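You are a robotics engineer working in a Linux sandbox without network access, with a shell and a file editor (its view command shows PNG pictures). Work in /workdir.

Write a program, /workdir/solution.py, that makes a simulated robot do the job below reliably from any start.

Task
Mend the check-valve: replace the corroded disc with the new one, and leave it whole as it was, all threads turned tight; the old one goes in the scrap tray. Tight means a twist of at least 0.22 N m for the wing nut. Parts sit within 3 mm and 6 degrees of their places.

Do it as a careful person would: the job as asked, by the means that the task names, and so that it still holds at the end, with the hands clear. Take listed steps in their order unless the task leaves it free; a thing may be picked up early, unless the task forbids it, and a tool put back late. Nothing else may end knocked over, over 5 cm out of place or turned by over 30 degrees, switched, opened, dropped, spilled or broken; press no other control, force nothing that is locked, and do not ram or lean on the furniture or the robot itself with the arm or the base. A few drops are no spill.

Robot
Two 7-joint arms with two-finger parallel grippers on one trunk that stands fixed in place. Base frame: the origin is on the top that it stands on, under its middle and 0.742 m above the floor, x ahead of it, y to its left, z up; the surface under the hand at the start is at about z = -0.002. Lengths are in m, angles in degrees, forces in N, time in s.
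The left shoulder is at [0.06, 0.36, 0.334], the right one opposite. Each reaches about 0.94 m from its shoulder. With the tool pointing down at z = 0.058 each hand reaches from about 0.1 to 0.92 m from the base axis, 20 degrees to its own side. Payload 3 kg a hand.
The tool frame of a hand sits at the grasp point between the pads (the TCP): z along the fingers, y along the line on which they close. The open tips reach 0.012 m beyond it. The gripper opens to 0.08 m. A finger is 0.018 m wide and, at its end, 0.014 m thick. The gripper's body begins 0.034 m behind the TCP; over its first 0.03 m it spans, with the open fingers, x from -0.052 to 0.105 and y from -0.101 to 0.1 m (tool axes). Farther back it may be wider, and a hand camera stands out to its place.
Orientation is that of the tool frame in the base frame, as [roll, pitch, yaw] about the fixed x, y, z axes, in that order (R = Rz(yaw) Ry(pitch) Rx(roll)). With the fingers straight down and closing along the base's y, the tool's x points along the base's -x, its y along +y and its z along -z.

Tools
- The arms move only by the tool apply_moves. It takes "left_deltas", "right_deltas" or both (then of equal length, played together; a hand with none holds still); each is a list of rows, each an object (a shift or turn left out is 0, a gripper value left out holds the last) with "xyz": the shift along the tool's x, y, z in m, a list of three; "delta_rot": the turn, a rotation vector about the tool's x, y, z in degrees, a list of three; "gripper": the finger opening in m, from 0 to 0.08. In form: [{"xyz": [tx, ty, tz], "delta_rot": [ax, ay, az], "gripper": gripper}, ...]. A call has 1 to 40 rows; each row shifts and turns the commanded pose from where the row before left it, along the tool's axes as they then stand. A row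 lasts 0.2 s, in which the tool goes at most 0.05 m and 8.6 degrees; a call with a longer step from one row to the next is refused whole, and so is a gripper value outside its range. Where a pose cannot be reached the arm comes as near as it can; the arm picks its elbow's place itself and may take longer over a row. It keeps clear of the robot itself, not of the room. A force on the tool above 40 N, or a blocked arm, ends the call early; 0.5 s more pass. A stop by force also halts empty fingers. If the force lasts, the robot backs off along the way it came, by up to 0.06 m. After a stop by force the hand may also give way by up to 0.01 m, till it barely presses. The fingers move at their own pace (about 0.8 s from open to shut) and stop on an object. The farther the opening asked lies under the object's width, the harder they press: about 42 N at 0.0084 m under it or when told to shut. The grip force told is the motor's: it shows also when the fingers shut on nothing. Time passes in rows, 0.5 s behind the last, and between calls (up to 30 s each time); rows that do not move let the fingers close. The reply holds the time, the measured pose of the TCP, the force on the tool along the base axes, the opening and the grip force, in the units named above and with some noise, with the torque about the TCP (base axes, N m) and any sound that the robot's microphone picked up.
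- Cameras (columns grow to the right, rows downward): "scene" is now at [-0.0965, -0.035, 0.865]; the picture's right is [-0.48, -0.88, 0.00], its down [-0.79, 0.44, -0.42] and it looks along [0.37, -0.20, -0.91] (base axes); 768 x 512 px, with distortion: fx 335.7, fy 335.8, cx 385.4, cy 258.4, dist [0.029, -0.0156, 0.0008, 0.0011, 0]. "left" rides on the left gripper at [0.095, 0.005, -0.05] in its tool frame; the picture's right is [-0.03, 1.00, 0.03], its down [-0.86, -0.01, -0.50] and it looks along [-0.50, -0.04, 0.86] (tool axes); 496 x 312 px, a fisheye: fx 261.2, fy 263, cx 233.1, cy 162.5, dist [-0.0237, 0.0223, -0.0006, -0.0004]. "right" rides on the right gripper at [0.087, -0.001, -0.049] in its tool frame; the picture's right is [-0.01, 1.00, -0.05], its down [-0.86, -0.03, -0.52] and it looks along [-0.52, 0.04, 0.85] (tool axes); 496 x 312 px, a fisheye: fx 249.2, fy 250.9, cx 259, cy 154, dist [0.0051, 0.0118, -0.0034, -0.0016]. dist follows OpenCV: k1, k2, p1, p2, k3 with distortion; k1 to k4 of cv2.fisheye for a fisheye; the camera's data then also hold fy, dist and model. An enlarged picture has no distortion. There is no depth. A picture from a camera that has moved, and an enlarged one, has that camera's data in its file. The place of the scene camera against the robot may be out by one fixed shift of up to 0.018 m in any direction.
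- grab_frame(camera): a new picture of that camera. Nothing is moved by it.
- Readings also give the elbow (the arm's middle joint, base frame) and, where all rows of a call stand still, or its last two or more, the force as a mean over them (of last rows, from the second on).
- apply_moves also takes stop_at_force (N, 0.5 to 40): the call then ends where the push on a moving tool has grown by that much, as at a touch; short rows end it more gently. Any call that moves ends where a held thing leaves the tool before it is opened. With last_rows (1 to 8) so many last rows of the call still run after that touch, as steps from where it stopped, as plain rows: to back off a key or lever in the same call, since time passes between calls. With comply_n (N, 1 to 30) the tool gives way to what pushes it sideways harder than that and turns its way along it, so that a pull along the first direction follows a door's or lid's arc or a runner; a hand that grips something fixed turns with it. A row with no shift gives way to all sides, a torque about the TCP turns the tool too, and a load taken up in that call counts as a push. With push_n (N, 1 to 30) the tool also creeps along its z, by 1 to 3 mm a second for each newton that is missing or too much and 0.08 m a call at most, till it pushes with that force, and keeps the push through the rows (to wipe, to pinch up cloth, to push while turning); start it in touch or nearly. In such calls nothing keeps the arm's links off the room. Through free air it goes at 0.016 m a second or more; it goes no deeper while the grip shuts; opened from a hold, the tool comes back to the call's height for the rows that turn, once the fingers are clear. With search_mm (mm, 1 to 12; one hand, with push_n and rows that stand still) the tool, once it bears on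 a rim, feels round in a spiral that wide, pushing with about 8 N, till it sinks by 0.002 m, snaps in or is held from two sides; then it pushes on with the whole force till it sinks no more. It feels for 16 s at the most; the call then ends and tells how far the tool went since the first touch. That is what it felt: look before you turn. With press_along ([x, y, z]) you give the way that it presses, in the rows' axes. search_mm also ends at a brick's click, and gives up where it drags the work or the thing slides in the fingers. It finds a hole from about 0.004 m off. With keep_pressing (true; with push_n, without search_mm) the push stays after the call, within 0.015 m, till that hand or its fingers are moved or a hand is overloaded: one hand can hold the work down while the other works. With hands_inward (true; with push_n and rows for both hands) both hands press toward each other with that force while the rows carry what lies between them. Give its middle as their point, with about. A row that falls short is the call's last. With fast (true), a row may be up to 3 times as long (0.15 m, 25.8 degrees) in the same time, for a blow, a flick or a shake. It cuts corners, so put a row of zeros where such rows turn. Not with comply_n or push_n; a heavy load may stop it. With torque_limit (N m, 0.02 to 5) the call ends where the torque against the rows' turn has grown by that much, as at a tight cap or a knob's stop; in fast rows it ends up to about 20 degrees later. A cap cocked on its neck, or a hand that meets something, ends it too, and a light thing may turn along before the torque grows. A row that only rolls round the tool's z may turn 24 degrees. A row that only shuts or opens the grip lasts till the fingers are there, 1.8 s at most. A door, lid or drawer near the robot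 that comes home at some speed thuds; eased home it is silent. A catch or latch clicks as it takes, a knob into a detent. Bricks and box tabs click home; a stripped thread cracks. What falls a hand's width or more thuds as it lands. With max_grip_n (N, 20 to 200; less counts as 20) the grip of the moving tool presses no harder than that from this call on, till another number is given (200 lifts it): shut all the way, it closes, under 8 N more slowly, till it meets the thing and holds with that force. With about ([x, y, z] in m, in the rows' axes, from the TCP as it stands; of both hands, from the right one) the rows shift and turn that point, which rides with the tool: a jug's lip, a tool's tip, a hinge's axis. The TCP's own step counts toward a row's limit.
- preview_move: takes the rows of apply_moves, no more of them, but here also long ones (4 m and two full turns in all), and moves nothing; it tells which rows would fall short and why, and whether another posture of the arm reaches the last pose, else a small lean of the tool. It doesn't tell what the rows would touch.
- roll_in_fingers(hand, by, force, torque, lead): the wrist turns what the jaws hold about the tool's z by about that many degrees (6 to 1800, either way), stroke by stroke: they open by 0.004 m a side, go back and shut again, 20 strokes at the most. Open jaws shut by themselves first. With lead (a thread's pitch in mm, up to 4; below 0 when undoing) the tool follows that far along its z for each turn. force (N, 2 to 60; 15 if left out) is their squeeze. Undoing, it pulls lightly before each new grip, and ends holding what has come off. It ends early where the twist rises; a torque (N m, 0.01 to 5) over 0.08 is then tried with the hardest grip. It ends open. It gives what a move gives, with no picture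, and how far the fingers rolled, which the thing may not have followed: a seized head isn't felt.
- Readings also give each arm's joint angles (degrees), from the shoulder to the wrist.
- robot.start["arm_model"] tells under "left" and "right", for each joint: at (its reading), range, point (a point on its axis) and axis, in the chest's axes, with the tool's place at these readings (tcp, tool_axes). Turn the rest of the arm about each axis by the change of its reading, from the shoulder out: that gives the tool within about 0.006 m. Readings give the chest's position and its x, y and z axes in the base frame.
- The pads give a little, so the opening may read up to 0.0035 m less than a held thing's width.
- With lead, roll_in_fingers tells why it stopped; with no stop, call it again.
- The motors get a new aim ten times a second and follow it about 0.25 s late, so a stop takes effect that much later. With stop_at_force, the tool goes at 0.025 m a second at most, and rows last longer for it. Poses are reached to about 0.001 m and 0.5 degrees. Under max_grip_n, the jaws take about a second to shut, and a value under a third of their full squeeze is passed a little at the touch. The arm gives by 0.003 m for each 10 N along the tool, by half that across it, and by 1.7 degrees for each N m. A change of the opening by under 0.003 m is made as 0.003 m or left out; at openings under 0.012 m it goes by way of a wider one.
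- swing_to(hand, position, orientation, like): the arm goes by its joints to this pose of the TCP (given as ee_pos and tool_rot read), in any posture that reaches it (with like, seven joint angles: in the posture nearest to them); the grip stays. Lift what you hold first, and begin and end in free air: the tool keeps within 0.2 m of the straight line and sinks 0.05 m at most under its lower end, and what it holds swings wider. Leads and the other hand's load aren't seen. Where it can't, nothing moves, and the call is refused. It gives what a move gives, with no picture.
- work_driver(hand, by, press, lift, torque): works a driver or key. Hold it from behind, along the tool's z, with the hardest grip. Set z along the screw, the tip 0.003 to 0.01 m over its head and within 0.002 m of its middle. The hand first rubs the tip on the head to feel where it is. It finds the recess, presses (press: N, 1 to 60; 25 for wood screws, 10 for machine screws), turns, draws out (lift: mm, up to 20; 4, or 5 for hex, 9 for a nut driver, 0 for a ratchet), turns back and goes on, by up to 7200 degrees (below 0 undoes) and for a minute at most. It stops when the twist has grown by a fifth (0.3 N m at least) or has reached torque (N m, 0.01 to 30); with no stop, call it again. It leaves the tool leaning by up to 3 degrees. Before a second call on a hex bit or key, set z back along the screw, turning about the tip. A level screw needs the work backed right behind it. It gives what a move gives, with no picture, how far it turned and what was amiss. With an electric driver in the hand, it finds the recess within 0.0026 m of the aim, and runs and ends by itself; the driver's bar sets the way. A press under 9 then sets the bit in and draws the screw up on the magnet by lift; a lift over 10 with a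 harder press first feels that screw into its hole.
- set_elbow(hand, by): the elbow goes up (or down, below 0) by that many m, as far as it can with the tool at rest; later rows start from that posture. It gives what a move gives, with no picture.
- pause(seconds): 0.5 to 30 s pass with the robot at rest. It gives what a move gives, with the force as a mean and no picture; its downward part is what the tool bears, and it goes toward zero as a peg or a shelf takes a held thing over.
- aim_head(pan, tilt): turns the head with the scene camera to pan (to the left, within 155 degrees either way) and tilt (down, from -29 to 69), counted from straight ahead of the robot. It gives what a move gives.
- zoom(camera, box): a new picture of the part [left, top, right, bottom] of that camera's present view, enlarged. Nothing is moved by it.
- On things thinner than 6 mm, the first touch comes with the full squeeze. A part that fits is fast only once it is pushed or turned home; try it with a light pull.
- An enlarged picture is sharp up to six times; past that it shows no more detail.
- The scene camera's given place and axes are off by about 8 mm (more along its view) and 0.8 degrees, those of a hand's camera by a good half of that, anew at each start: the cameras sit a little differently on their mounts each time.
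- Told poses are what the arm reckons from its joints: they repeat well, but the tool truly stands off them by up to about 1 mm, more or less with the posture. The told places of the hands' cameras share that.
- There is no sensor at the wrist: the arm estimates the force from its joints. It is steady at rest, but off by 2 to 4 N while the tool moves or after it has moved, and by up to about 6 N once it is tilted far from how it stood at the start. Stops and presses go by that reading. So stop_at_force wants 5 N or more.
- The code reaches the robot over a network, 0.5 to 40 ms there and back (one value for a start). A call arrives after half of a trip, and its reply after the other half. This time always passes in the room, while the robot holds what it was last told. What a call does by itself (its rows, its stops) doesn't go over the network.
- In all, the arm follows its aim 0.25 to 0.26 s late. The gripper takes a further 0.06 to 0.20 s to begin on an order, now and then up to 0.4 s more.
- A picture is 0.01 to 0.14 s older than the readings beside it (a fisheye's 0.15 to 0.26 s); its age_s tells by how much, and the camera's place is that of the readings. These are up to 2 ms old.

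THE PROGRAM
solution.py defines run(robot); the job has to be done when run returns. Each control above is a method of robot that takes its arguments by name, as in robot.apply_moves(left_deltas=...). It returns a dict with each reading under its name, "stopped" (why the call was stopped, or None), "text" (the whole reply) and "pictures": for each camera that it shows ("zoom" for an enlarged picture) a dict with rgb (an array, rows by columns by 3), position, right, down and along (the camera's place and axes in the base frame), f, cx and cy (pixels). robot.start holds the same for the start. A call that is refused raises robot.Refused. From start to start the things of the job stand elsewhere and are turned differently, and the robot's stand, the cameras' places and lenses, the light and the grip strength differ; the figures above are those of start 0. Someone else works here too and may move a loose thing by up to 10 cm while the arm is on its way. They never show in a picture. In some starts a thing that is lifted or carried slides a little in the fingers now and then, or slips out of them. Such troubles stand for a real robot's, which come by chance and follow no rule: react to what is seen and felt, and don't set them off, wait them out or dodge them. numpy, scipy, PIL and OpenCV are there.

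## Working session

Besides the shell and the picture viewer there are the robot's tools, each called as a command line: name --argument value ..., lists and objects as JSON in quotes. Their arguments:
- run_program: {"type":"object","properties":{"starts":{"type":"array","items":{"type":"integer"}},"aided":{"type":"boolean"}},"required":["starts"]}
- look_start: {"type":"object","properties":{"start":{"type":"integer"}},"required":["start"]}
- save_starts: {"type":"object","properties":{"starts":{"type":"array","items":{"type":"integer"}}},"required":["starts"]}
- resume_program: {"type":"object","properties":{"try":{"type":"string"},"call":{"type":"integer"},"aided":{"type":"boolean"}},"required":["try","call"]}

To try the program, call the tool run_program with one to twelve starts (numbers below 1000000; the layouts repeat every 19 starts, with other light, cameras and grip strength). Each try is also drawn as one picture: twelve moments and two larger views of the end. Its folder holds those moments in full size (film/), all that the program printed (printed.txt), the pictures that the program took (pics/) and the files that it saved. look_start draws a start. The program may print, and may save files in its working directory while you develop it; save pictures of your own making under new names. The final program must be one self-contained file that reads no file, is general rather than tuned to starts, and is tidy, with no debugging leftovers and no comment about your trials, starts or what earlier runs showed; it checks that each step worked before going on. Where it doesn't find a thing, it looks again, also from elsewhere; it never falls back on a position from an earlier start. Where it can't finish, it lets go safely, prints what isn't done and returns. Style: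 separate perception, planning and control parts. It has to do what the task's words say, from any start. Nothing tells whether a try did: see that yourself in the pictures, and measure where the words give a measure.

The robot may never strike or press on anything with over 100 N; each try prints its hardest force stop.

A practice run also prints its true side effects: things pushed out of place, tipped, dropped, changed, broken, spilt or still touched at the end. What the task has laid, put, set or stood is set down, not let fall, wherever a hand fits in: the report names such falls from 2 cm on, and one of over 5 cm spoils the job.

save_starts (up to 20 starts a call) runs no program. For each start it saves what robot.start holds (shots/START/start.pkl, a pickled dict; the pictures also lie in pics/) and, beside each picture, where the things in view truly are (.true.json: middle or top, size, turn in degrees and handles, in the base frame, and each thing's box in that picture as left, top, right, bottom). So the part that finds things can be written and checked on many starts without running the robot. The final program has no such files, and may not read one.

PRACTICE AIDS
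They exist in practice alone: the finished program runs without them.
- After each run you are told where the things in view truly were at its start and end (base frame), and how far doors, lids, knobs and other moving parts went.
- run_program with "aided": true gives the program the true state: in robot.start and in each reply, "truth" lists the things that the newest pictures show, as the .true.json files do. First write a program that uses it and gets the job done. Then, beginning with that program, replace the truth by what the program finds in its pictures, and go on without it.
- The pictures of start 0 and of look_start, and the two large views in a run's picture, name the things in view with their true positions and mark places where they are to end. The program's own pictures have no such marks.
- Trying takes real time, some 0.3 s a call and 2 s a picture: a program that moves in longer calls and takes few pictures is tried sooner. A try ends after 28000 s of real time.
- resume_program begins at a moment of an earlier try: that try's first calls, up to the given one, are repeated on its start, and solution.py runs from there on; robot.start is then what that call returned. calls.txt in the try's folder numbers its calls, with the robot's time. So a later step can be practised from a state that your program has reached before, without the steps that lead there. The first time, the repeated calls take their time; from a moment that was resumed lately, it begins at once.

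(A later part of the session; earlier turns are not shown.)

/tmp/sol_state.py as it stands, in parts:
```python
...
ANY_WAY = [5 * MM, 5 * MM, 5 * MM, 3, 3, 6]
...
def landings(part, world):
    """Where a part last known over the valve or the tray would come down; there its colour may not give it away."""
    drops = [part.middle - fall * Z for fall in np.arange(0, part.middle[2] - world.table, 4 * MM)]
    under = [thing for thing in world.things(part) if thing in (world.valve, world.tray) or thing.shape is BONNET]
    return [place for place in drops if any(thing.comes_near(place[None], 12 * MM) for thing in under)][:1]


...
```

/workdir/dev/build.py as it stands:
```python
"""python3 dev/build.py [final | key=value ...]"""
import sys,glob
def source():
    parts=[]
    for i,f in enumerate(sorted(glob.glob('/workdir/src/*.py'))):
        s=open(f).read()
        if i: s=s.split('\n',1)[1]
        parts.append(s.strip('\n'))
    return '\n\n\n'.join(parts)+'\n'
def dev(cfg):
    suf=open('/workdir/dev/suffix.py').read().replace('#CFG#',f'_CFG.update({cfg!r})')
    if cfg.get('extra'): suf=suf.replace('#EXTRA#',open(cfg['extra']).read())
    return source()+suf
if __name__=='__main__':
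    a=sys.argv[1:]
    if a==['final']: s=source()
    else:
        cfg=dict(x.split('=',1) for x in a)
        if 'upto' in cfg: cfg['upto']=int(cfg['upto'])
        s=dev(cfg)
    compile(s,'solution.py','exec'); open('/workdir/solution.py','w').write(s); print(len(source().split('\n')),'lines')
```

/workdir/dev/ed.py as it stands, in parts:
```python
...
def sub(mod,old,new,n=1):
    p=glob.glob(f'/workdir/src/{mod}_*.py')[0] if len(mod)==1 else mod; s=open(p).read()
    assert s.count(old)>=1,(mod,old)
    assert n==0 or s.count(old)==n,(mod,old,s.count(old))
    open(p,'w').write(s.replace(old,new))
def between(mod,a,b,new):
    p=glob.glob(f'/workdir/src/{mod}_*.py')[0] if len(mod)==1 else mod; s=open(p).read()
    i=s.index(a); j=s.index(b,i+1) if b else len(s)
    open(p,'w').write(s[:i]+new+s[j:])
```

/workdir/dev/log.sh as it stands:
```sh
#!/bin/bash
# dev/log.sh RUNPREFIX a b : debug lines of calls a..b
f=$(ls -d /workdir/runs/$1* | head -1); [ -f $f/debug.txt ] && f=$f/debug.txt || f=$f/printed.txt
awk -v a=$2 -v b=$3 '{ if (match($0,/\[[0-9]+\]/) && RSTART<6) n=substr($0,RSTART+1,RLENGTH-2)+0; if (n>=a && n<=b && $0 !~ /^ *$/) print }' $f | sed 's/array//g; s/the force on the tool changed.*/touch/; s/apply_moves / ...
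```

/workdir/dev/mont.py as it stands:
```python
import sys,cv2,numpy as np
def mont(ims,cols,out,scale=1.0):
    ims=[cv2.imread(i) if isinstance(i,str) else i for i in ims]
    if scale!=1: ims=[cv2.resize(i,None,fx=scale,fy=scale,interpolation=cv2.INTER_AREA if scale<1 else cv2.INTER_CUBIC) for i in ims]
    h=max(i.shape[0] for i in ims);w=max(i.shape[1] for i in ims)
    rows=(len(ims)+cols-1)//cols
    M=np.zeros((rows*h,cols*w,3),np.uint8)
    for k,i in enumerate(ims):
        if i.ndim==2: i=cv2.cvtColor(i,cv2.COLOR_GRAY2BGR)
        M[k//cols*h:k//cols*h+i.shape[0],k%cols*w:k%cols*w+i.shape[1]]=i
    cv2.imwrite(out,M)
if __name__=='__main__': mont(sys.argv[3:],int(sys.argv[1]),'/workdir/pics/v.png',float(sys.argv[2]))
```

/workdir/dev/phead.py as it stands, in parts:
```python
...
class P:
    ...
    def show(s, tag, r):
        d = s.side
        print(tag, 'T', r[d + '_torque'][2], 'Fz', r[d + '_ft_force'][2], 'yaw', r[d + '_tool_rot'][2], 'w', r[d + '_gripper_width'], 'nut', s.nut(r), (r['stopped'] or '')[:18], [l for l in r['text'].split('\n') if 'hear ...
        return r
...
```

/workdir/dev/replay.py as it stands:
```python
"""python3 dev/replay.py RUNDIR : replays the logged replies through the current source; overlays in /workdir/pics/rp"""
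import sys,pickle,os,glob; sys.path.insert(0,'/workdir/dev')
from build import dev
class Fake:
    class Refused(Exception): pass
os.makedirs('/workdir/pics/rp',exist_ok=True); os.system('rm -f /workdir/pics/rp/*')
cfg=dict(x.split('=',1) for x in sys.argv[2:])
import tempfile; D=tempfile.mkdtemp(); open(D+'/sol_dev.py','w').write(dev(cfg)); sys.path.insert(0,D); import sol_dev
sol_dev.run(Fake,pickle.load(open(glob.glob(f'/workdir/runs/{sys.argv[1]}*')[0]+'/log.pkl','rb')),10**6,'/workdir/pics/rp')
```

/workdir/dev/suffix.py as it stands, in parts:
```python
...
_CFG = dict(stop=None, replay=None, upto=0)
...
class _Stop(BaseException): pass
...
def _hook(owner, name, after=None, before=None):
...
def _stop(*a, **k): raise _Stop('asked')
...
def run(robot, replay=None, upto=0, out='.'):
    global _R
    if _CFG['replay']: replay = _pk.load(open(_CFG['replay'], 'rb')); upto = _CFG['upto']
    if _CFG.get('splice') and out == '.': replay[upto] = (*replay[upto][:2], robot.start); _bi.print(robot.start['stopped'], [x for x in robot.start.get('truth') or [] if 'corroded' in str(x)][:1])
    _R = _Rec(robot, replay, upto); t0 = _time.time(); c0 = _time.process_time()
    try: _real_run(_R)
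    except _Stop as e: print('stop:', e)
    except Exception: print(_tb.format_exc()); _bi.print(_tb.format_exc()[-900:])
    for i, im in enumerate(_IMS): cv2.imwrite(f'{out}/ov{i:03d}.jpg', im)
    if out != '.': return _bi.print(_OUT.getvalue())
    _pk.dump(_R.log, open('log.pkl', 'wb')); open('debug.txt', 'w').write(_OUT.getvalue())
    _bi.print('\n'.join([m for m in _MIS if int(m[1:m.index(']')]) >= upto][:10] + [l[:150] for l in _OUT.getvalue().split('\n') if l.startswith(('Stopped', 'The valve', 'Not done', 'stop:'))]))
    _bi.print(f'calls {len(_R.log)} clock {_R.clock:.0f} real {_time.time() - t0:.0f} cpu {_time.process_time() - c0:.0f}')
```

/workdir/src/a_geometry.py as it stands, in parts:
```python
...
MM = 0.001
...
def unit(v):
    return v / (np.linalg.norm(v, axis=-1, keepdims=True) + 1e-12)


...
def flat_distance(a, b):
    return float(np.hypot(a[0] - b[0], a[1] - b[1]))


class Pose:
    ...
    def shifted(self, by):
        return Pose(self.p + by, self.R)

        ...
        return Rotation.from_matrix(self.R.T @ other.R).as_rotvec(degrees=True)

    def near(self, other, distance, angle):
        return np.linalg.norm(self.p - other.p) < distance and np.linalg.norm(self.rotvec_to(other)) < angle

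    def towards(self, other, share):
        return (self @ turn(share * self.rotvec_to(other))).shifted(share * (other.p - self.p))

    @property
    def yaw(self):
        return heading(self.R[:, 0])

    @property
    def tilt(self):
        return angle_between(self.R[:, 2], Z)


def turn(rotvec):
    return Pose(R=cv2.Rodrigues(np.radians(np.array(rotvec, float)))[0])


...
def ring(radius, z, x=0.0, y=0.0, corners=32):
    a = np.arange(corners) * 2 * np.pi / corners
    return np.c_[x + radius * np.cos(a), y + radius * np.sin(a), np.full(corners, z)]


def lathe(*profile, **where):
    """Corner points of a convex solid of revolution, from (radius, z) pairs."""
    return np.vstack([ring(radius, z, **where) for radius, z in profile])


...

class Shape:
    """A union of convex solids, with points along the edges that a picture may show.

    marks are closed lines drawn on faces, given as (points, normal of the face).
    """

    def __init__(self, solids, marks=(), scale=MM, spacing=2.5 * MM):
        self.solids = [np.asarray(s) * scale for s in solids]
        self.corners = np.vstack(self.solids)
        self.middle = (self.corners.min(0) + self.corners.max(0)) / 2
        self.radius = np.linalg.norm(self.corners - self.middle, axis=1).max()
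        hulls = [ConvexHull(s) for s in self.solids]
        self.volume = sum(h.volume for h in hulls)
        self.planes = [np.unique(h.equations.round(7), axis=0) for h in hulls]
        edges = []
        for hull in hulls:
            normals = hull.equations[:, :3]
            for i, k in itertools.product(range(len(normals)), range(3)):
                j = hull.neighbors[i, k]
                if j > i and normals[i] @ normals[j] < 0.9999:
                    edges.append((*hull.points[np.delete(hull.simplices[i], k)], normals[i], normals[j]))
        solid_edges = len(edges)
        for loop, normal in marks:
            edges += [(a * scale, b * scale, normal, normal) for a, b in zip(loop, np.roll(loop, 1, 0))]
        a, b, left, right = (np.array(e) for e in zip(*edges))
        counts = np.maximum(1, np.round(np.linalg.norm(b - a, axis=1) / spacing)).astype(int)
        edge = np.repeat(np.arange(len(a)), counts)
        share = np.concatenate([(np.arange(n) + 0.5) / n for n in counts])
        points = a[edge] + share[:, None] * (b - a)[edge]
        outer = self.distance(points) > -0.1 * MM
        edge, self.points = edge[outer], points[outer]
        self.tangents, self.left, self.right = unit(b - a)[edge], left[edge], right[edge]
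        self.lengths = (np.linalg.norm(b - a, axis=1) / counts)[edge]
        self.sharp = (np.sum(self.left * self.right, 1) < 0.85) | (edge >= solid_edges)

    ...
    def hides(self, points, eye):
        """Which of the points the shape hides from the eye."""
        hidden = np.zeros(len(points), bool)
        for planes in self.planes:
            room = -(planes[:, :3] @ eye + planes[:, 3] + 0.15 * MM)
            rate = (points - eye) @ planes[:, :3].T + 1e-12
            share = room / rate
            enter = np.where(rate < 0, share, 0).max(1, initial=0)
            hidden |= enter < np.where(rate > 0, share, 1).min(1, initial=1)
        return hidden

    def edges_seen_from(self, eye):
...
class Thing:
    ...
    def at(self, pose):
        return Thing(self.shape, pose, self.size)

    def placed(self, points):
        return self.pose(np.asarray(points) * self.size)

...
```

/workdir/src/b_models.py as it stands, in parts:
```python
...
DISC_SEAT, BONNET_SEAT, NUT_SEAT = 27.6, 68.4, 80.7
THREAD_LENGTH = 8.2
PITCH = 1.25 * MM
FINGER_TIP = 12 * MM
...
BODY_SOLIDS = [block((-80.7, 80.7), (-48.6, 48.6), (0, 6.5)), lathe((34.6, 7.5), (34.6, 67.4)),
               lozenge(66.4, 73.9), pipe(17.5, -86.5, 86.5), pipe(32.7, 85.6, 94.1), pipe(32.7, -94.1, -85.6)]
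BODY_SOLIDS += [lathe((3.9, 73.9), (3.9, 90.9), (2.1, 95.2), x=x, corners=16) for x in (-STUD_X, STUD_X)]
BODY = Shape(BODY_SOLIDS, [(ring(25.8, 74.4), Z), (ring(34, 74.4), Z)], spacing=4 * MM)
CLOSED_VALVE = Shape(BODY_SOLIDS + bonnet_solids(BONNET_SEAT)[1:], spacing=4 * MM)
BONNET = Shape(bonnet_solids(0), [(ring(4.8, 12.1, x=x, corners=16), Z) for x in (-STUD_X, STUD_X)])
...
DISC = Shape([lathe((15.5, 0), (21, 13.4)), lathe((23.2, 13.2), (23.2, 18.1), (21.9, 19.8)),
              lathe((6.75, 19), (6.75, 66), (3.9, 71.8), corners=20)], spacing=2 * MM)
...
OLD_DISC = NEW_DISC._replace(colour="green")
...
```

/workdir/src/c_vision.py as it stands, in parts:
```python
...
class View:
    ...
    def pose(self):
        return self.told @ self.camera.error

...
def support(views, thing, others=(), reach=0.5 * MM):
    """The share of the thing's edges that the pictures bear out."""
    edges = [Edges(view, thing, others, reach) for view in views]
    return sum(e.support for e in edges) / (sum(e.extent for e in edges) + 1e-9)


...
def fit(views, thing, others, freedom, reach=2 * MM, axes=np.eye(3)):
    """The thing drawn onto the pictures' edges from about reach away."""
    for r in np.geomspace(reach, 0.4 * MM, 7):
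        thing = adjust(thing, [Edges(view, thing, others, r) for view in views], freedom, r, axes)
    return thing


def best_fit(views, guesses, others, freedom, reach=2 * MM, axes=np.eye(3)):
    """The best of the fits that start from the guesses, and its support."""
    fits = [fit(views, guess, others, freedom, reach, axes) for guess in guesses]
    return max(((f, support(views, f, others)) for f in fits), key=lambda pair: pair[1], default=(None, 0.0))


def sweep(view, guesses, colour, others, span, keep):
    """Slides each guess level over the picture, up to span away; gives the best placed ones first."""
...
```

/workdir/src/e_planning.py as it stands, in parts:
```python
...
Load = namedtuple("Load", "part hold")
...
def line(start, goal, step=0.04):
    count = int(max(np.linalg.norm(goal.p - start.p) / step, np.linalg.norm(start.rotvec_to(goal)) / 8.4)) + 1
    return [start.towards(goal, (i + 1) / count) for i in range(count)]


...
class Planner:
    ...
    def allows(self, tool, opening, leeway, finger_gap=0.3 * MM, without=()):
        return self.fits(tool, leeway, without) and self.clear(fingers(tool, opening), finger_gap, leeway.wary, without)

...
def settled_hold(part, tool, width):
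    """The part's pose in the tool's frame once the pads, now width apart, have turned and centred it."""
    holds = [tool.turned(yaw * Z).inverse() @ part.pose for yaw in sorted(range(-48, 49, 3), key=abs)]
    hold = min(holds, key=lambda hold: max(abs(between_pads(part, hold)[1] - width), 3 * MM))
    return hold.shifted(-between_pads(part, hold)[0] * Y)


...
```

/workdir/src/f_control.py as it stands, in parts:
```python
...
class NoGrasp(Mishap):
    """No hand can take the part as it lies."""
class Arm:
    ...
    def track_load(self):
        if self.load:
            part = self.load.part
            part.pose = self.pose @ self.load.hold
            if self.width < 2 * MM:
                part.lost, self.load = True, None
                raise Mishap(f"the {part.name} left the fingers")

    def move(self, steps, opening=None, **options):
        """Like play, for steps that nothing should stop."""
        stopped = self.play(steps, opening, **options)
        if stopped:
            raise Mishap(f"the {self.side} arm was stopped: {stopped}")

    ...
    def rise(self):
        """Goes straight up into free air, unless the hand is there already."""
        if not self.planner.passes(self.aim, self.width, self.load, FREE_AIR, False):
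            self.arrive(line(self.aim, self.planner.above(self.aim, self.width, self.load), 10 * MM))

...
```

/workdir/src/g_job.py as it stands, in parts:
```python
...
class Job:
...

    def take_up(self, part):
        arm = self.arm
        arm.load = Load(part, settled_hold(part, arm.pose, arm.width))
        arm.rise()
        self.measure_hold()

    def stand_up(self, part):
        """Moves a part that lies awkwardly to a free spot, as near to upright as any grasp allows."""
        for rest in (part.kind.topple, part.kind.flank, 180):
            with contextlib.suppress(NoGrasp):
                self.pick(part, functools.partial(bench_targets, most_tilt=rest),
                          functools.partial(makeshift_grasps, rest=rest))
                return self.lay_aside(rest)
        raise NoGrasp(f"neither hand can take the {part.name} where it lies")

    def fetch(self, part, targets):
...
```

View /workdir/pics/v.png

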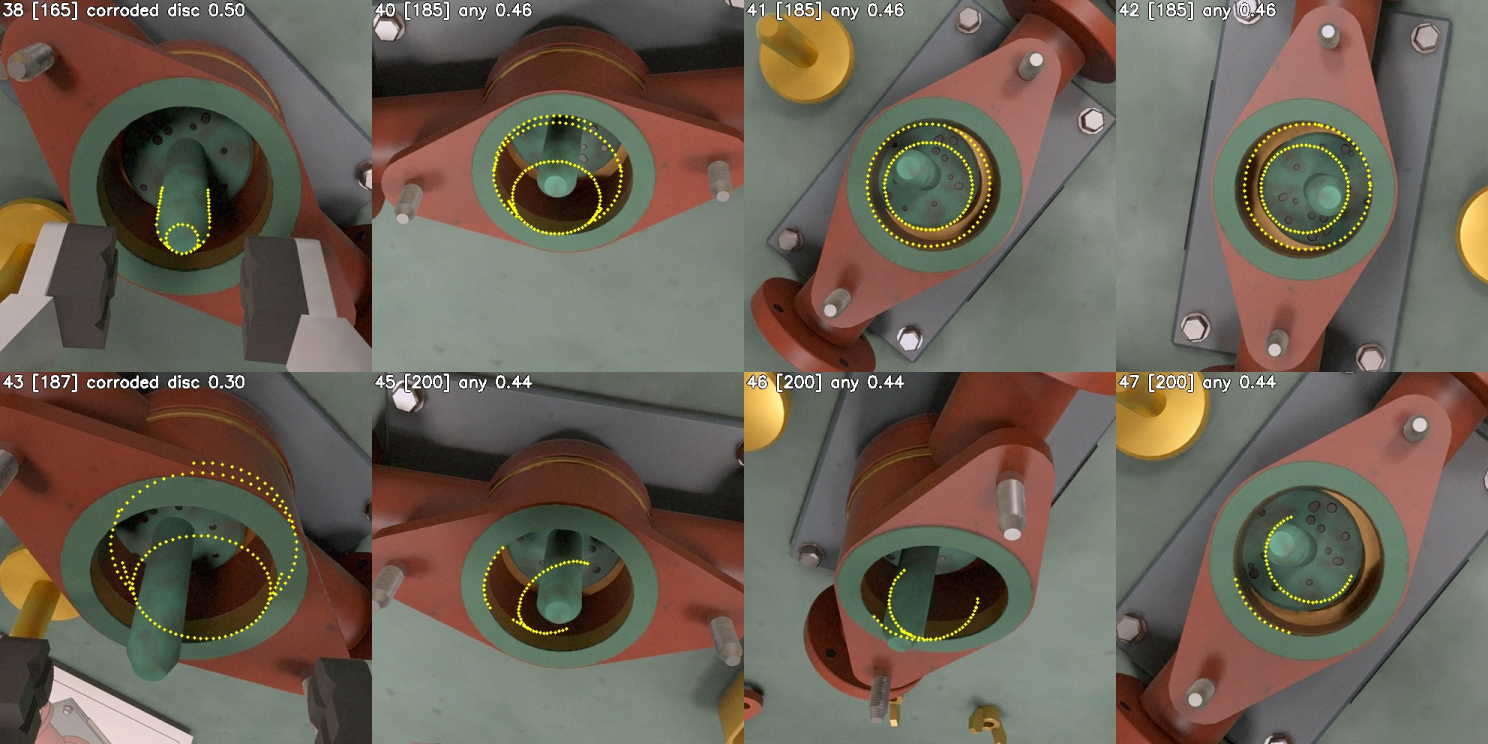

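```bash
cd /workdir && cp -r src /tmp/src_before_bore && cat dev/ed.py && cd dev && python3 - <<'E'
from ed import *
sub('a','''class Shape:
    """A union of convex solids, with points along the edges that a picture may show.

    marks are closed lines drawn on faces, given as (points, normal of the face).
    """

    def __init__(self, solids, marks=(), scale=MM, spacing=2.5 * MM):
''','''def faces(corners):
    """The planes that bound the convex solid with these corners."""
    return np.unique(ConvexHull(corners).equations.round(7), axis=0)


def crossing(planes, points, eye):
    """How far along the sight lines from the eye to the points a convex solid begins and ends, from 0 to 1."""
    room = -(planes[:, :3] @ eye + planes[:, 3] + 0.15 * MM)
    rate = (points - eye) @ planes[:, :3].T + 1e-12
    share = room / rate
    return np.where(rate < 0, share, 0).max(1, initial=0), np.where(rate > 0, share, 1).min(1, initial=1)


class Shape:
    """A union of convex solids, with points along the edges that a picture may show.

    marks are closed lines drawn on faces, given as (points, normal of the face).
    hollows are convex holes that can be looked into, though they are too narrow for a hand.
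    """

    def __init__(self, solids, marks=(), hollows=(), scale=MM, spacing=2.5 * MM):
''')
sub('a','''        self.planes = [np.unique(h.equations.round(7), axis=0) for h in hulls]
''','''        self.planes, self.hollows = [faces(s) for s in self.solids], [faces(h * scale) for h in hollows]
''')
sub('a','''        hidden = np.zeros(len(points), bool)
        for planes in self.planes:
            room = -(planes[:, :3] @ eye + planes[:, 3] + 0.15 * MM)
            rate = (points - eye) @ planes[:, :3].T + 1e-12
            share = room / rate
            enter = np.where(rate < 0, share, 0).max(1, initial=0)
            hidden |= enter < np.where(rate > 0, share, 1).min(1, initial=1)
        return hidden
''','''        for planes in self.hollows:
            begin, end = crossing(planes, points, eye)
            points = eye + (points - eye) * np.where((begin < 1) & (end == 1), begin, 1)[:, None]
        return np.any([np.less(*crossing(planes, points, eye)) for planes in self.planes], axis=0)
''')
sub('b','''BODY = Shape(BODY_SOLIDS, [(ring(25.8, 74.4), Z), (ring(34, 74.4), Z)], spacing=4 * MM)
''','''BORE = lathe((25.8, 20), (25.8, 75))
BODY = Shape(BODY_SOLIDS, [(ring(25.8, 74.4), Z), (ring(34, 74.4), Z)], [BORE], spacing=4 * MM)
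''')
E
grep -n "Shape(" /workdir/src/*.py /workdir/dev/suffix.py | cut -c1-170; ls /workdir/runs/*/log.pkl | tr '\n' ' '; nproc
```

```text
import glob
def sub(mod,old,new,n=1):
    p=glob.glob(f'/workdir/src/{mod}_*.py')[0] if len(mod)==1 else mod; s=open(p).read()
    assert s.count(old)>=1,(mod,old)
    assert n==0 or s.count(old)==n,(mod,old,s.count(old))
    open(p,'w').write(s.replace(old,new))
def between(mod,a,b,new):
    p=glob.glob(f'/workdir/src/{mod}_*.py')[0] if len(mod)==1 else mod; s=open(p).read()
    i=s.index(a); j=s.index(b,i+1) if b else len(s)
    open(p,'w').write(s[:i]+new+s[j:])
/workdir/src/b_models.py:39:    return Shape(walls + [block((-x, x), (-y, y), (0, TRAY_FLOOR))], scale=1, spacing=8 * MM)
/workdir/src/b_models.py:45:    return Shape([corners], scale=1, spacing=0.02)
/workdir/src/b_models.py:52:BODY = Shape(BODY_SOLIDS, [(ring(25.8, 74.4), Z), (ring(34, 74.4), Z)], [BORE], spacing=4 * MM)
/workdir/src/b_models.py:53:CLOSED_VALVE = Shape(BODY_SOLIDS + bonnet_solids(BONNET_SEAT)[1:], spacing=4 * MM)
/workdir/src/b_models.py:54:BONNET = Shape(bonnet_solids(0), [(ring(4.8, 12.1, x=x, corners=16), Z) for x in (-STUD_X, STUD_X)])
/workdir/src/b_models.py:55:NUT = Shape([lathe((8.25, 0.2), (8.25, 10.3)), wing(-1), wing(1)], [(ring(4.3, 10.3, corners=20), Z)],
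/workdir/src/b_models.py:57:DISC = Shape([lathe((15.5, 0), (21, 13.4)), lathe((23.2, 13.2), (23.2, 18.1), (21.9, 19.8)),
/workdir/src/b_models.py:60:FINGER = Shape([block((-9.5, 9.5), (0, 14.5), (-6, 12)),
/workdir/src/b_models.py:63:PALM = Shape([np.vstack([block((-20, 20), (-101, 101), [-34]), block((-31, 31), (-103, 103), (-95, -135))]),
/workdir/src/b_models.py:67:PALM_FRONT = Shape([block((-20, 22), (-101, 101), (-33, -60))])
/workdir/src/b_models.py:68:WRIST = Shape([lathe((60, -75), (95, -30), (95, 75), corners=12)], spacing=30 * MM)
/workdir/src/b_models.py:69:SHOULDER = Shape([np.vstack([lathe((70, 150), (85, 700), corners=12), ring(85, 600, x=-20, corners=12)]
/workdir/src/b_models.py:71:ARM_BASE = Shape([lathe((100, 0), (100, 150), corners=12), lathe((85, 0), (85, 700), corners=12)], spacing=40 * MM)
/workdir/src/b_models.py:72:MAST = Shape([lathe((50, 0), (50, 900), corners=12)], spacing=40 * MM)
/workdir/dev/suffix.py:80:_hook(None, 'vacant', lambda r, v, pl, rad, o: _p('bare', r, pl * 1e3, _over(v, [Thing(Shape([lathe((rad, 0), (rad, .001))], scale=1), Pose(pl))
/workdir/dev/suffix.py:82:_hook(None, 'sightings', lambda r, vs, part, *a: _p('sightings', part.name, [x * 1e3 for x in r[:4]], [_over(v, [Thing(Shape([block(*[(-3, 3)] *
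/workdir/runs/013_start0/log.pkl /workdir/runs/013_start13/log.pkl /workdir/runs/013_start4/log.pkl /workdir/runs/014_start13/log.pkl /workdir/runs/015_start4/log.pkl /workdir/runs/016_start4/log.pkl /workdir/runs/017_start4/log.pkl /workdir/runs/018_start19/log.pkl /workdir/runs/018_start20/log.pkl /workdir/runs/018_start21/log.pkl /workdir/runs/018_start22/log.pkl /workdir/runs/018_start23/log.pkl /workdir/runs/018_start24/log.pkl /workdir/runs/018_start25/log.pkl /workdir/runs/018_start26/log.pkl /workdir/runs/018_start27/log.pkl /workdir/runs/018_start28/log.pkl /workdir/runs/019_start27/log.pkl /workdir/runs/020_start29/log.pkl /workdir/runs/020_start30/log.pkl /workdir/runs/020_start31/log.pkl /workdir/runs/020_start33/log.pkl /workdir/runs/021_start0/log.pkl /workdir/runs/021_start31/log.pkl /workdir/runs/021_start33/log.pkl /workdir/runs/023_start0/log.pkl /workdir/runs/023_start4/log.pkl /workdir/runs/023_start7/log.pkl /workdir/runs/023_start9/log.pkl /workdir/runs/024_start9/log.pkl /workdir/runs/025_start0/log.pkl /workdir/runs/026_start0/log.pkl /workdir/runs/027_start9/log.pkl /workdir/runs/028_start9/log.pkl /workdir/runs/029_start9/log.pkl /workdir/runs/030_start9/log.pkl /workdir/runs/031_start9/log.pkl /workdir/runs/032_start9/log.pkl /workdir/runs/033_start9/log.pkl /workdir/runs/034_start39/log.pkl /workdir/runs/034_start40/log.pkl /workdir/runs/034_start41/log.pkl /workdir/runs/034_start43/log.pkl /workdir/runs/034_start44/log.pkl /workdir/runs/034_start51/log.pkl /workdir/runs/035_start41/log.pkl /workdir/runs/036_start41/log.pkl /workdir/runs/037_start42/log.pkl /workdir/runs/037_start52/log.pkl /workdir/runs/037_start53/log.pkl /workdir/runs/037_start54/log.pkl /workdir/runs/037_start55/log.pkl /workdir/runs/037_start56/log.pkl /workdir/runs/038_start42/log.pkl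 /workdir/runs/038_start45/log.pkl /workdir/runs/038_start46/log.pkl /workdir/runs/038_start52/log.pkl /workdir/runs/038_start53/log.pkl /workdir/runs/038_start55/log.pkl /workdir/runs/039_start47/log.pkl /workdir/runs/039_start48/log.pkl /workdir/runs/039_start49/log.pkl /workdir/runs/039_start50/log.pkl /workdir/runs/039_start57/log.pkl /workdir/runs/039_start58/log.pkl /workdir/runs/039_start59/log.pkl /workdir/runs/039_start60/log.pkl /workdir/runs/039_start62/log.pkl /workdir/runs/039_start63/log.pkl /workdir/runs/040_start9/log.pkl /workdir/runs/041_start57/log.pkl /workdir/runs/041_start58/log.pkl /workdir/runs/041_start60/log.pkl /workdir/runs/041_start70/log.pkl /workdir/runs/041_start71/log.pkl /workdir/runs/041_start73/log.pkl /workdir/runs/041_start75/log.pkl /workdir/runs/041_start76/log.pkl /workdir/runs/042_start60/log.pkl /workdir/runs/042_start61/log.pkl /workdir/runs/042_start64/log.pkl /workdir/runs/060_start65/log.pkl /workdir/runs/060_start66/log.pkl /workdir/runs/060_start67/log.pkl /workdir/runs/060_start68/log.pkl /workdir/runs/060_start69/log.pkl /workdir/runs/060_start72/log.pkl /workdir/runs/065_start77/log.pkl /workdir/runs/066_start77/log.pkl 2
```

```bash
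cd /workdir/dev && python3 - <<'E'
from ed import *
between('d','def match_anyhow(','def landings(','''def tumbled(part, most_tilt, step):
    """The turns by which the part can be tilted so far to any side, about step degrees apart."""
    return [turn(bearing * Z) @ turn(tilt * Y) @ turn(spin * Z) for tilt in range(0, most_tilt + 1, step)
            for bearing in np.arange(0, 360, 360 / int(1 + 360 / step * np.sin(np.radians(tilt))))
            for spin in ([0] if part.shape is DISC else np.arange(0, 180, 22.5))]


def match_anyhow(views, part, place, others):
    """The part at any tilt and turn with its bulk near the place, or in its seat, and its support."""
    bulk = part.shape.points.mean(0) * part.size
    choices = [[part.at(pose.shifted(place - pose(bulk))) for pose in tumbled(part, 180, 18)]]
    if part.shape is DISC and flat_distance(place, part.seat.p) < part.radius:
        choices.append([part.at(pose.shifted(part.seat(bulk) - pose(bulk))) for pose in tumbled(part, 35, 7)])
    guesses = []
    for view, choice in itertools.product(views, choices):
        for guess in sweep(view, choice, part.kind.colour, others, 0.6 * part.radius, 6):
            ray = unit(guess.middle - view.pose.p) * part.radius
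            along = [guess.at(guess.pose.shifted(share * ray)) for share in np.linspace(-0.7, 0.7, 15)]
            guesses.append(max(along, key=lambda thing: support(views, thing, others, 0.07 * part.radius)))
    guesses = [fit(views, guess, others, ANY_WAY, 0.12 * part.radius) for guess in guesses]
    return best_fit(views, guesses + [part.at(part.seat)], others, ANY_WAY)


''')
E
cat > /tmp/extra_any.py <<'E'
_ma = match_anyhow
def match_anyhow(views, part, place, others):
    r = _ma(views, part, place, others)
    if part.kind is OLD_DISC: raise _Stop('seen')
    return r
E
cd /workdir; (python3 dev/replay.py 066 extra=/tmp/extra_any.py | grep -i "disc\|stop" | cut -c1-200); python3 dev/mont.py 4 0.75 pics/rp/ov038.jpg pics/rp/ov04[0-2].jpg
```

```text
[27] 53s sightings new disc [array([ 440.6, -290.3,   21.3]), array([ 361.2, -176.7,   26.5])] ['#9', '#10', '#11']
[34] 75s anyhow new disc [ 440.6 -291.    -4. ] yaw -49.1 sup 0.83 err [ 0.5 -0.9  0.2] yaw -68.1 tilt 0.2/0 ['#12', '#13', '#14']
   [80] apply_moves stopped in row 17 (left hand): the force on the tool changed by as much as was asked; now lies on the row's line, as far along as the tool got
   [129] apply_moves stopped in row 15 (left hand): the force on the tool changed by as much as was asked; now lies on the row's line, as far along as the tool got
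   [143] apply_moves stopped in row 18 (left hand): the force on the tool changed by as much as was asked; now lies on the row's line, as far along as the tool got
[146] 342s == scrap corroded disc left
[165] 388s match corroded disc [ 351.7 -273.5   23.3] yaw -96.7 sup 0.64 err [ 0.7 -0.5  0.5] yaw 0.3 tilt 0.0/0 #38
   [168] apply_moves stopped in row 8 (right hand): the held thing left the tool; is now the measured one
[168] 387s MISHAP the corroded disc left the fingers
[169] 411s == scrap corroded disc right
[185] 446s anyhow corroded disc [ 355.6 -274.4   23.6] yaw 3.4 sup 0.64 err [ 0.9 -0.8  1.6] yaw -81.6 tilt 5.2/5 ['#40', '#41', '#42']
stop: seen
```

View /workdir/pics/v.png

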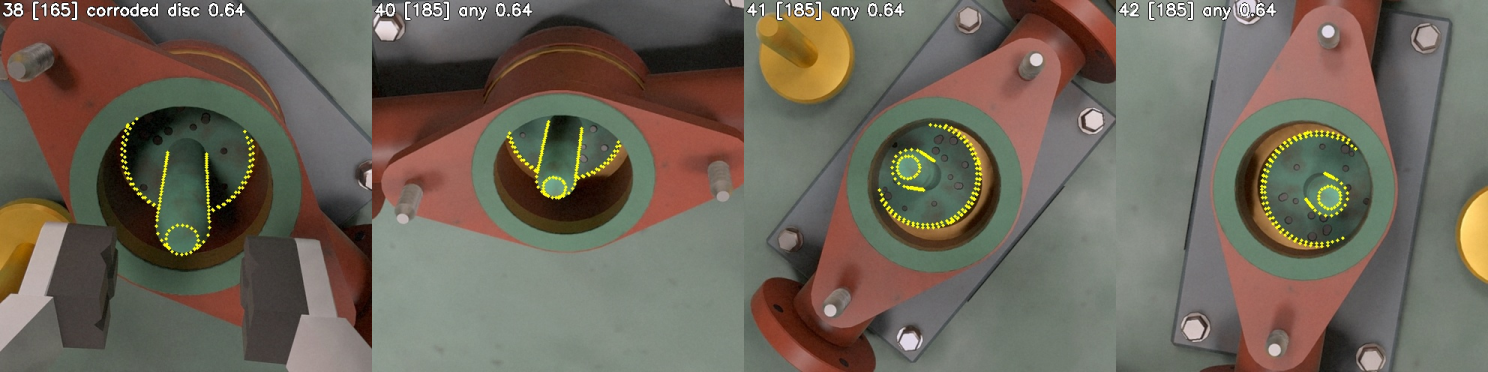

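```bash
cd /workdir && cat > /tmp/extra_stop.py <<'E'
_hook(Job, 'put_in', lambda *a, **k: _stop())
E
cat > /tmp/cmp.sh <<'E'
r=$1
o=$(grep -E "match (corroded|new) disc" runs/$r/debug.txt | sed 's/.*disc \[/[/; s/yaw [-0-9.]*//g; s/tilt.*//; s/  */ /g')
n=$(python3 dev/replay.py $r extra=/tmp/extra_stop.py | grep -E "match (corroded|new) disc|diverged|Error" | sed 's/.*disc \[/[/; s/yaw [-0-9.]*//g; s/tilt.*//; s/  */ /g; s/^\[[^]]*\]//')
echo "$r
$(paste <(echo "$o") <(echo "$n"))"
E
export OMP_NUM_THREADS=1; ls runs | grep -E "^(060|042|041)" | xargs -P2 -n1 bash /tmp/cmp.sh
```

```text
041_start58
[ 351.7 -273.3 23.5] sup 0.47 err [-0.3 -0.3 0.7] 	stop: replay diverged at 3: swing_to vs apply_moves
[ 310.4 -441.1 -0.3] sup 0.66 err [ 0.4 -0.1 -0.1] 	
[ 440.5 -290.3 -4.4] sup 0.88 err [ 0.5 -0.3 -0.1] 	
[ 353.5 -272.7 23.5] sup 0.56 err [1.5 0.3 0.7] 	
041_start57
[ 259.3 -235.8 25.7] sup 0.47 err [ 0.3 -0.8 -0.2] 	stop: replay diverged at 3: swing_to vs apply_moves
[ 247.2 -416.2 1.9] sup 0.60 err [0.2 0.8 0. ] 	
[185.7 -94.9 -1.9] sup 0.86 err [-0.3 0.1 0.3] 	
[ 259.2 -235.6 25.7] sup 0.54 err [ 0.2 0.4 -0.2] 	
041_start70
[ 386. -250.7 26.7] sup 0.47 err [-0. 0.3 -0.2] 	stop: replay diverged at 3: swing_to vs apply_moves
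[ 368. -418.3 3. ] sup 0.64 err [-0. 0.7 0.1] 	
[ 244. -170.3 -0.8] sup 0.87 err [-0. 0.7 0.2] 	
[ 386.8 -249.4 26.7] sup 0.49 err [-0.2 0.6 -0.2] 	
041_start60
[ 318.5 -256.5 18.5] sup 0.58 err [-0.5 2.5 0.3] 	stop: replay diverged at 3: swing_to vs apply_moves
[188.5 -17.7 -8.3] sup 0.69 err [0.5 0.3 0.5] 	
[188.1 -17.7 -8.3] sup 0.66 err [0.1 0.3 0.5] 	
[188.7 -18.8 -8.3] sup 0.59 err [0.7 0.2 0.5] 	
[187.4 -18.4 -8.3] sup 0.62 err [-0.6 0.6 0.5] 	
[187.9 -19.8 -8.3] sup 0.52 err [-1.1 0.2 0.5] 	
[188.3 -20.9 -8.3] sup 0.55 err [-0.7 -0.9 0.5] 	
[ 300.6 -421.1 -4.3] sup 0.66 err [-0.4 -0.1 0.5] 	
[ 386.9 -114.2 -8.3] sup 0.75 err [-0.1 -0.2 0.5] 	
[ 319.5 -259.5 18.5] sup 0.57 err [-0.5 -0.5 0.3] 	
041_start71
[ 366.9 -238.1 22.3] sup 0.60 err [-0.1 0.9 0.7] 	stop: replay diverged at 3: swing_to vs apply_moves
[ 316.4 -405.5 -0.1] sup 0.83 err [0.4 0.5 0.3] 	
[ 454.4 -181.9 -3.6] sup 0.78 err [0.4 0.1 0.7] 	
[ 366.5 -237.8 22.3] sup 0.58 err [-0.5 0.2 0.7] 	
041_start73
[ 373.1 -329. 26.5] sup 0.44 err [-0.9 -1. 1.3] 	stop: replay diverged at 3: swing_to vs apply_moves
[ 343.8 -519.6 2.2] sup 0.75 err [-0.2 -0.6 1. ] 	
[ 389.2 -116. -1.1] sup 0.80 err [-0.8 -1. 1.7] 	
[ 372.7 -328.8 26.5] sup 0.52 err [-0.3 -0.8 1.3] 	
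041_start75
[ 382.4 -184.7 26.9] sup 0.58 err [ 0.4 1.3 -0.3] 	stop: replay diverged at 3: swing_to vs apply_moves
[ 446.3 -348. 2.5] sup 0.78 err [ 1.3 0. -1.6] 	
[221.8 -50.4 0.3] sup 0.75 err [0.8 0.6 1.1] 	
[ 384.1 -185.2 26.9] sup 0.52 err [ 1.1 0.8 -0.3] 	
041_start76
[ 258.9 -235.3 26.3] sup 0.48 err [-0.1 -0.3 0.3] 	stop: replay diverged at 3: swing_to vs apply_moves
[ 253.8 -419.4 2.7] sup 0.66 err [-0.2 -0.4 0.6] 	
[185.4 -94.5 -0.8] sup 0.90 err [-0.6 0.5 1.2] 	
[ 259.5 -234.7 26.3] sup 0.55 err [-0.5 1.3 0.3] 	
042_start60
[ 318.2 -256.6 18.4] sup 0.57 err [-0.8 1.4 0.3] 	 sup 0.84 err [-0.7 0.8 0.3] 
[ 294.4 -417.8 -4.5] sup 0.78 err [-0.6 0.2 0.4] 	 sup 0.78 err [-0.6 0.2 0.4] 
[ 387.1 -113.4 -7.9] sup 0.85 err [0.1 0.6 1. ] 	 sup 0.85 err [0.1 0.6 1. ] 
[ 318.9 -258.3 18.4] sup 0.63 err [-0.1 0.7 0.3] 	 sup 0.83 err [-0.4 0.3 0.3] 
042_start61
[ 360.4 -350.4 19.1] sup 0.48 err [-0.6 -0.4 1.2] 	 sup 0.56 err [-0.2 -0.2 1.2] 
[ 385.7 -574. -3.8] sup 0.62 err [-0.3 -0. 0.2] 	 sup 0.62 err [-0.3 -0. 0.2] 
[ 350.6 -175.4 -8. ] sup 0.75 err [-0.4 -0.4 0. ] 	 sup 0.75 err [-0.4 -0.4 0. ] 
[ 361.2 -349.5 19.1] sup 0.52 err [ 0.2 -0.5 1.2] 	 sup 0.75 err [ 0.4 -0.3 1.2] 
042_start64
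[ 377.7 -200.2 26.8] sup 0.41 err [-0.3 -0.2 0.1] 	 sup 0.68 err [-0.4 -0. 0.1] 
[ 343.2 -432. 2.9] sup 0.62 err [-0.8 -0. -0.8] 	 sup 0.62 err [-0.8 -0. -0.8] 
[ 183.7 -198.3 -0.3] sup 0.86 err [-0.3 0.7 -0. ] 	 sup 0.86 err [-0.3 0.7 -0. ] 
[ 378.7 -200. 26.8] sup 0.55 err [-0.3 0. 0.1] 	 sup 0.79 err [-0.7 -0.5 0.1] 
060_start65
[ 371. -194.4 19.5] sup 0.61 err [0. 1.6 0.5] 	 sup 0.86 err [0.1 1. 0.5] 
[ 331.1 -405.9 -3.4] sup 0.84 err [0.1 0.1 0.6] 	 sup 0.84 err [0.1 0.1 0.6] 
[ 264.4 -146.5 -6.9] sup 0.91 err [ 0.4 -0.5 1.1] 	 sup 0.91 err [ 0.4 -0.5 1.1] 
[ 371.4 -196.1 19.5] sup 0.60 err [ 0.4 -0.1 0.5] 	 sup 0.82 err [ 0.3 -0.4 0.5] 
060_start66
[ 403.2 -221.7 19.1] sup 0.51 err [-0.8 0.3 0. ] 	 sup 0.72 err [-0.8 0. 0. ] 
[ 346.2 -420.8 -4.4] sup 0.66 err [0.2 0.2 0.4] 	 sup 0.66 err [0.2 0.2 0.4] 
[404.9 -89.7 -6.6] sup 0.79 err [-0.1 1.3 2.3] 	 sup 0.79 err [-0.1 1.3 2.3] 
[ 403.6 -220.8 19.1] sup 0.67 err [-0.4 1.2 0. ] 	 sup 0.80 err [-0.5 0.5 0. ] 
060_start68
[ 354.7 -297.6 19.9] sup 0.49 err [-1.3 -0.6 0.6] 	 sup 0.64 err [-0.9 -0.2 0.6] 
[ 362.9 -519.1 -4.3] sup 0.71 err [-1.1 -0.1 0.4] 	 sup 0.71 err [-1.1 -0.1 0.4] 
[ 483.7 -257.2 -8.1] sup 0.76 err [-1.3 0.8 0.7] 	 sup 0.76 err [-1.3 0.8 0.7] 
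[ 354.7 -297. 19.9] sup 0.53 err [-1.3 1. 0.6] 	 sup 0.71 err [-0.7 1. 0.6] 
060_start67
[ 342.7 -280. 20.4] sup 0.49 err [0.7 1. 0.6] 	 sup 0.58 err [0.7 1. 0.6] 
[ 280.5 -478. -3.4] sup 0.57 err [ 0.5 2. -0.2] 	 sup 0.57 err [ 0.5 2. -0.2] 
[ 239.7 -170.1 -6.2] sup 0.79 err [0.7 0.9 1. ] 	 sup 0.79 err [0.7 0.9 1. ] 
[ 342.8 -279.7 20.4] sup 0.58 err [0.8 1.3 0.6] 	 sup 0.77 err [0.8 1.3 0.6] 
060_start69
[ 352.1 -281.5 21.4] sup 0.50 err [-0.9 0.5 0.8] 	 sup 0.63 err [-0.6 0.9 0.8] 
[ 282.5 -526.2 -1.8] sup 0.69 err [0.5 0.8 0.6] 	 sup 0.69 err [0.5 0.8 0.6] 
[ 171.4 -201.5 -5.6] sup 0.74 err [-0.6 -0.5 -0.2] 	 sup 0.74 err [-0.6 -0.5 -0.2] 
[ 352.9 -279.6 21.4] sup 0.55 err [-0.1 1.4 0.8] 	 sup 0.70 err [-0.2 1. 0.8] 
060_start72
[ 362.7 -200.2 20.1] sup 0.50 err [-0.3 0.8 0.8] 	 sup 0.75 err [-0.3 0.7 0.8] 
[ 382.2 -431. -3.3] sup 0.65 err [ 0.2 -0. 0.4] 	stop: replay diverged at 169: apply_moves vs zoom
[165.7 -72.5 -7.6] sup 0.86 err [-0.3 0.5 0.1] 	
[ 363.5 -200.7 20.1] sup 0.54 err [0.5 1.3 0.8] 	
```

```bash
cd /workdir/dev && python3 - <<'E'
from ed import *
sub('b','''    @property
    def on_stud(self):
''','''    @property
    def in_bore(self):
        return self.shape is DISC and np.linalg.norm(self.placed(DISC_HEAD * MM * Z) - self.seat.p) < 35 * MM

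    @property
    def on_stud(self):
''')
sub('b','''THREAD_LENGTH = 8.2
''','''DISC_HEAD, THREAD_LENGTH = 16.0, 8.2
''')
sub('g','''    def take_up(self, part):
        arm = self.arm
        arm.load = Load(part, settled_hold(part, arm.pose, arm.width))
        arm.rise()
''','''    def take_up(self, part):
        """Lifts the part that the fingers hold; a disc in the valve is first brought under the narrow mouth."""
        arm = self.arm
        arm.load = Load(part, settled_hold(part, arm.pose, arm.width))
        arm.track_load()
        if part.in_bore:
            inward = (part.seat.p - part.placed(DISC_HEAD * MM * Z)) * [1, 1, 0]
            arm.move(line(arm.aim, arm.aim.shifted(inward + 7 * MM * Z), 3 * MM))
        arm.rise()
''')
sub('g','''        raise NoGrasp(f"neither hand can take the {part.name} where it lies")
''','''        part.lost = True
        raise NoGrasp(f"neither hand can take the {part.name} where it lies")
''')
sub('g','''        """Moves a part that lies awkwardly to a free spot, as near to upright as any grasp allows."""
''','''        """Moves a part that lies awkwardly to a free spot, as upright as can be, or else has it looked for anew."""
''')
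sub('/workdir/dev/suffix.py','''replay[upto] = (*replay[upto][:2], robot.start);''','''replay[upto] = (*replay[upto][:2], {**robot.start, **({_CFG['splice'] + '_gripper_width': 0., _CFG['splice'] + '_grip_force': 40., 'stopped': 'spliced'} if _CFG['splice'] != '1' else {})});''')
E
cd /workdir; python3 dev/build.py stop=put_in replay=/workdir/runs/065_start77/log.pkl upto=168 splice=1 last=240
```

```text
1835 lines
```

resume_program --try "064_start77" --call 168 --aided true

```text
start 77: the program ran to its end; ended at 590 s after 72 calls; force stops 1, the hardest at 70 N; side effects: nv old is still touched; picture: runs/067_start77/film.png
truly, at the start (base frame, m): new disc middle [0.44, -0.29, 0.032], turned -161.0 degrees; valve bonnet middle [0.352, -0.273, 0.087], turned -97.0 degrees; wing nut middle [0.358, -0.217, 0.088], turned -97.0 degrees; wing nut middle [0.345, -0.33, 0.088], turned -97.0 degrees; scrap tray top [0.276, -0.446, -0.001], turned -108.0 degrees; valve leaflet middle [0.601, -0.356, 0.125], turned -94.0 degrees; scrap tray middle [0.276, -0.446, 0.011], turned -108.0 degrees; cap nut middle [0.385, 0.17, 0.027], turned -102.0 degrees; clamping nut middle [0.294, -0.67, 0.003], turned -118.0 degrees
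truly, at the end (base frame, m): new disc middle [0.44, -0.29, 0.032], turned -161.0 degrees; valve bonnet middle [0.471, -0.003, 0.017], turned -141.0 degrees; wing nut middle [0.332, -0.084, 0.007], turned -63.0 degrees; wing nut middle [0.261, -0.074, 0.007], turned -31.0 degrees; corroded disc middle [0.277, -0.448, 0.059], turned -128.0 degrees; scrap tray top [0.276, -0.446, -0.001], turned -108.0 degrees; scrap tray middle [0.276, -0.446, 0.011], turned -108.0 degrees; clamping nut middle [0.228, -0.682, 0.003], turned -118.0 degrees; valve leaflet middle [0.601, -0.356, 0.125], turned -94.0 degrees; injector leaflet middle [0.613, 0.383, 0.125], turned -79.0 degrees; nozzle middle [0.461, 0.332, 0.025], turned -142.0 degrees; channel plate middle [0.17, -0.813, 0.011], turned -97.0 degrees; channel plate middle [0.343, -0.833, 0.011], turned -97.0 degrees; channel plate middle [0.074, -0.797, 0.01], turned -99.0 degrees; plate rest middle [0.225, -0.856, 0.002], turned -84.0 degrees; cap nut middle [0.385, 0.17, 0.027], turned -102.0 degrees
stopped in row 8 (right hand): the held thing left the tool; the commanded pose is now the measured one [{'name': 'corroded disc', 'centre': [0.358, -0.274, 0.057], 'size': [0.047, 0.047, 0.073], 'yaw': -95.0, 'tilt': 5, 'foot_top_z': [0.019, 0.095]}]
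[168] the corroded disc left the fingers
[189] the right arm was stopped: stopped in row 1 (right hand): the force on the tool passed its limit at 70 N
[198] the corroded disc is not where it was
[213] neither hand has room or reach for the corroded disc
stop: asked
calls 241 clock 589 real 356 cpu 60
```

```bash
cd /workdir && dev/log.sh 067 165 260; python3 dev/build.py stop=put_in replay=/workdir/runs/065_start77/log.pkl upto=168 splice=right last=250
```

```text
[165] 388s match corroded disc [ 351.7 -273.5 23.3] yaw -96.7 sup 0.64 err [ 0.7 -0.5 0.5] yaw 0.3 tilt 0.0/0 #38
 [168] stopped in row 8 (right hand): the held thing left the tool; is now the measured one
[168] 387s MISHAP the corroded disc left the fingers
[168] 387s == free_hand right
[169] 414s == scrap corroded disc right
[176] 428s tray [ 278.1 -448. -4.6] yaw 162.4 [150. 120. 60.] err [ 2.1 -2. -0.6] yaw -89.6 tilt 0.0/0 #39
[185] 449s anyhow corroded disc [ 355.7 -274.7 24.2] yaw 5.9 sup 0.62 err [ 0.9 -1. 2.3] yaw -79.1 tilt 5.0/5 ['#40', '#41', '#42']
[187] 467s match corroded disc [ 355. -274.7 24.2] yaw -174.2 sup 0.64 err [ 0.2 -0.9 3.3] yaw -78.2 tilt 5.0/5 #43
 [189] stops so far: 1, the hardest at 70 N stopped in row 1 (right hand): the force on the tool passed its limit at 70 N (the readings are from after the stop); is now the measured one
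[189] 470s MISHAP the right arm was stopped: stopped in row 1 (right hand): the force on the tool passed its limit at 70 N (the readings are from after the stop); the commanded pose is now the measure
[189] 470s == free_hand right
[190] 472s == scrap corroded disc right
[196] 485s tray [ 278.1 -448. -4.6] yaw 162.3 [150. 120. 60.] err [ 2.1 -2. -0.6] yaw -89.7 tilt 0.0/0 #44
[198] 489s match corroded disc [ 353.1 -272.4 24.2] yaw -177.5 sup 0.29 err [ 7.2 10.1 -3.7] yaw -45.5 tilt 5.0/34 #45
[198] 489s MISHAP the corroded disc is not where it was
[198] 489s == free_hand right
[198] 489s == scrap corroded disc right
[204] 502s tray [ 277.9 -447.7 -4.6] yaw 162.2 [150. 120. 60.] err [ 1.9 -1.7 -0.6] yaw -89.8 tilt 0.0/0 #46
[213] 521s anyhow corroded disc [ 354.6 -264.1 34.5] yaw -104.8 sup 0.68 err [ 0.1 -0.7 0.5] yaw 27.2 tilt 34.2/34 ['#47', '#48', '#49']
[213] 521s MISHAP neither hand has room or reach for the corroded disc
[216] 541s match corroded disc [ 354.5 -264. 34.5] yaw -104.9 sup 0.55 err [-0.1 -0.5 0.5] yaw 27.1 tilt 34.2/34 #50
[221] 548s held corroded disc shift [0.8 0.3 0. ] turn [0. 0.1 0.6] sup 0.69 err [-0.1 -1.5 1.1] yaw 26.7 tilt 34.1/34 #51
[223] 553s bare True [301.7 46.1 -4.6] #52
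[225] 556s held corroded disc shift [-0.8 -0.1 0.1] turn [ 0. -0.3 0. ] sup 0.72 err [-0.1 -0.4 1. ] yaw 22.3 tilt 0.5/0 #53
 [226] stops so far: 1, the hardest at 70 N stopped in row 15 (right hand): touch
[226] 559s lowered, left 1.1 F [-1.1 1.9 -0.1]
[229] 562s match corroded disc [302.9 47.5 -4.6] yaw 164.6 sup 0.62 err [-0.1 0.5 -0.4] yaw 22.6 tilt 0.0/0 #54
[231] 572s match corroded disc [303.6 46.8 -4.6] yaw 164.9 sup 0.59 err [ 0.6 -0.2 -0.4] yaw 22.9 tilt 0.0/0 #55
[235] 577s held corroded disc shift [ 2.2 0.4 -1.3] turn [ 0. -1.4 1.2] sup 0.64 err [1.2 0.1 2.5] yaw 21.8 tilt 1.4/1 #56
[238] 587s tray seen 0.81 err [ 1.9 -1.7 -0.6] yaw -89.8 tilt 0.0/0 #57
stop: asked
1835 lines
```

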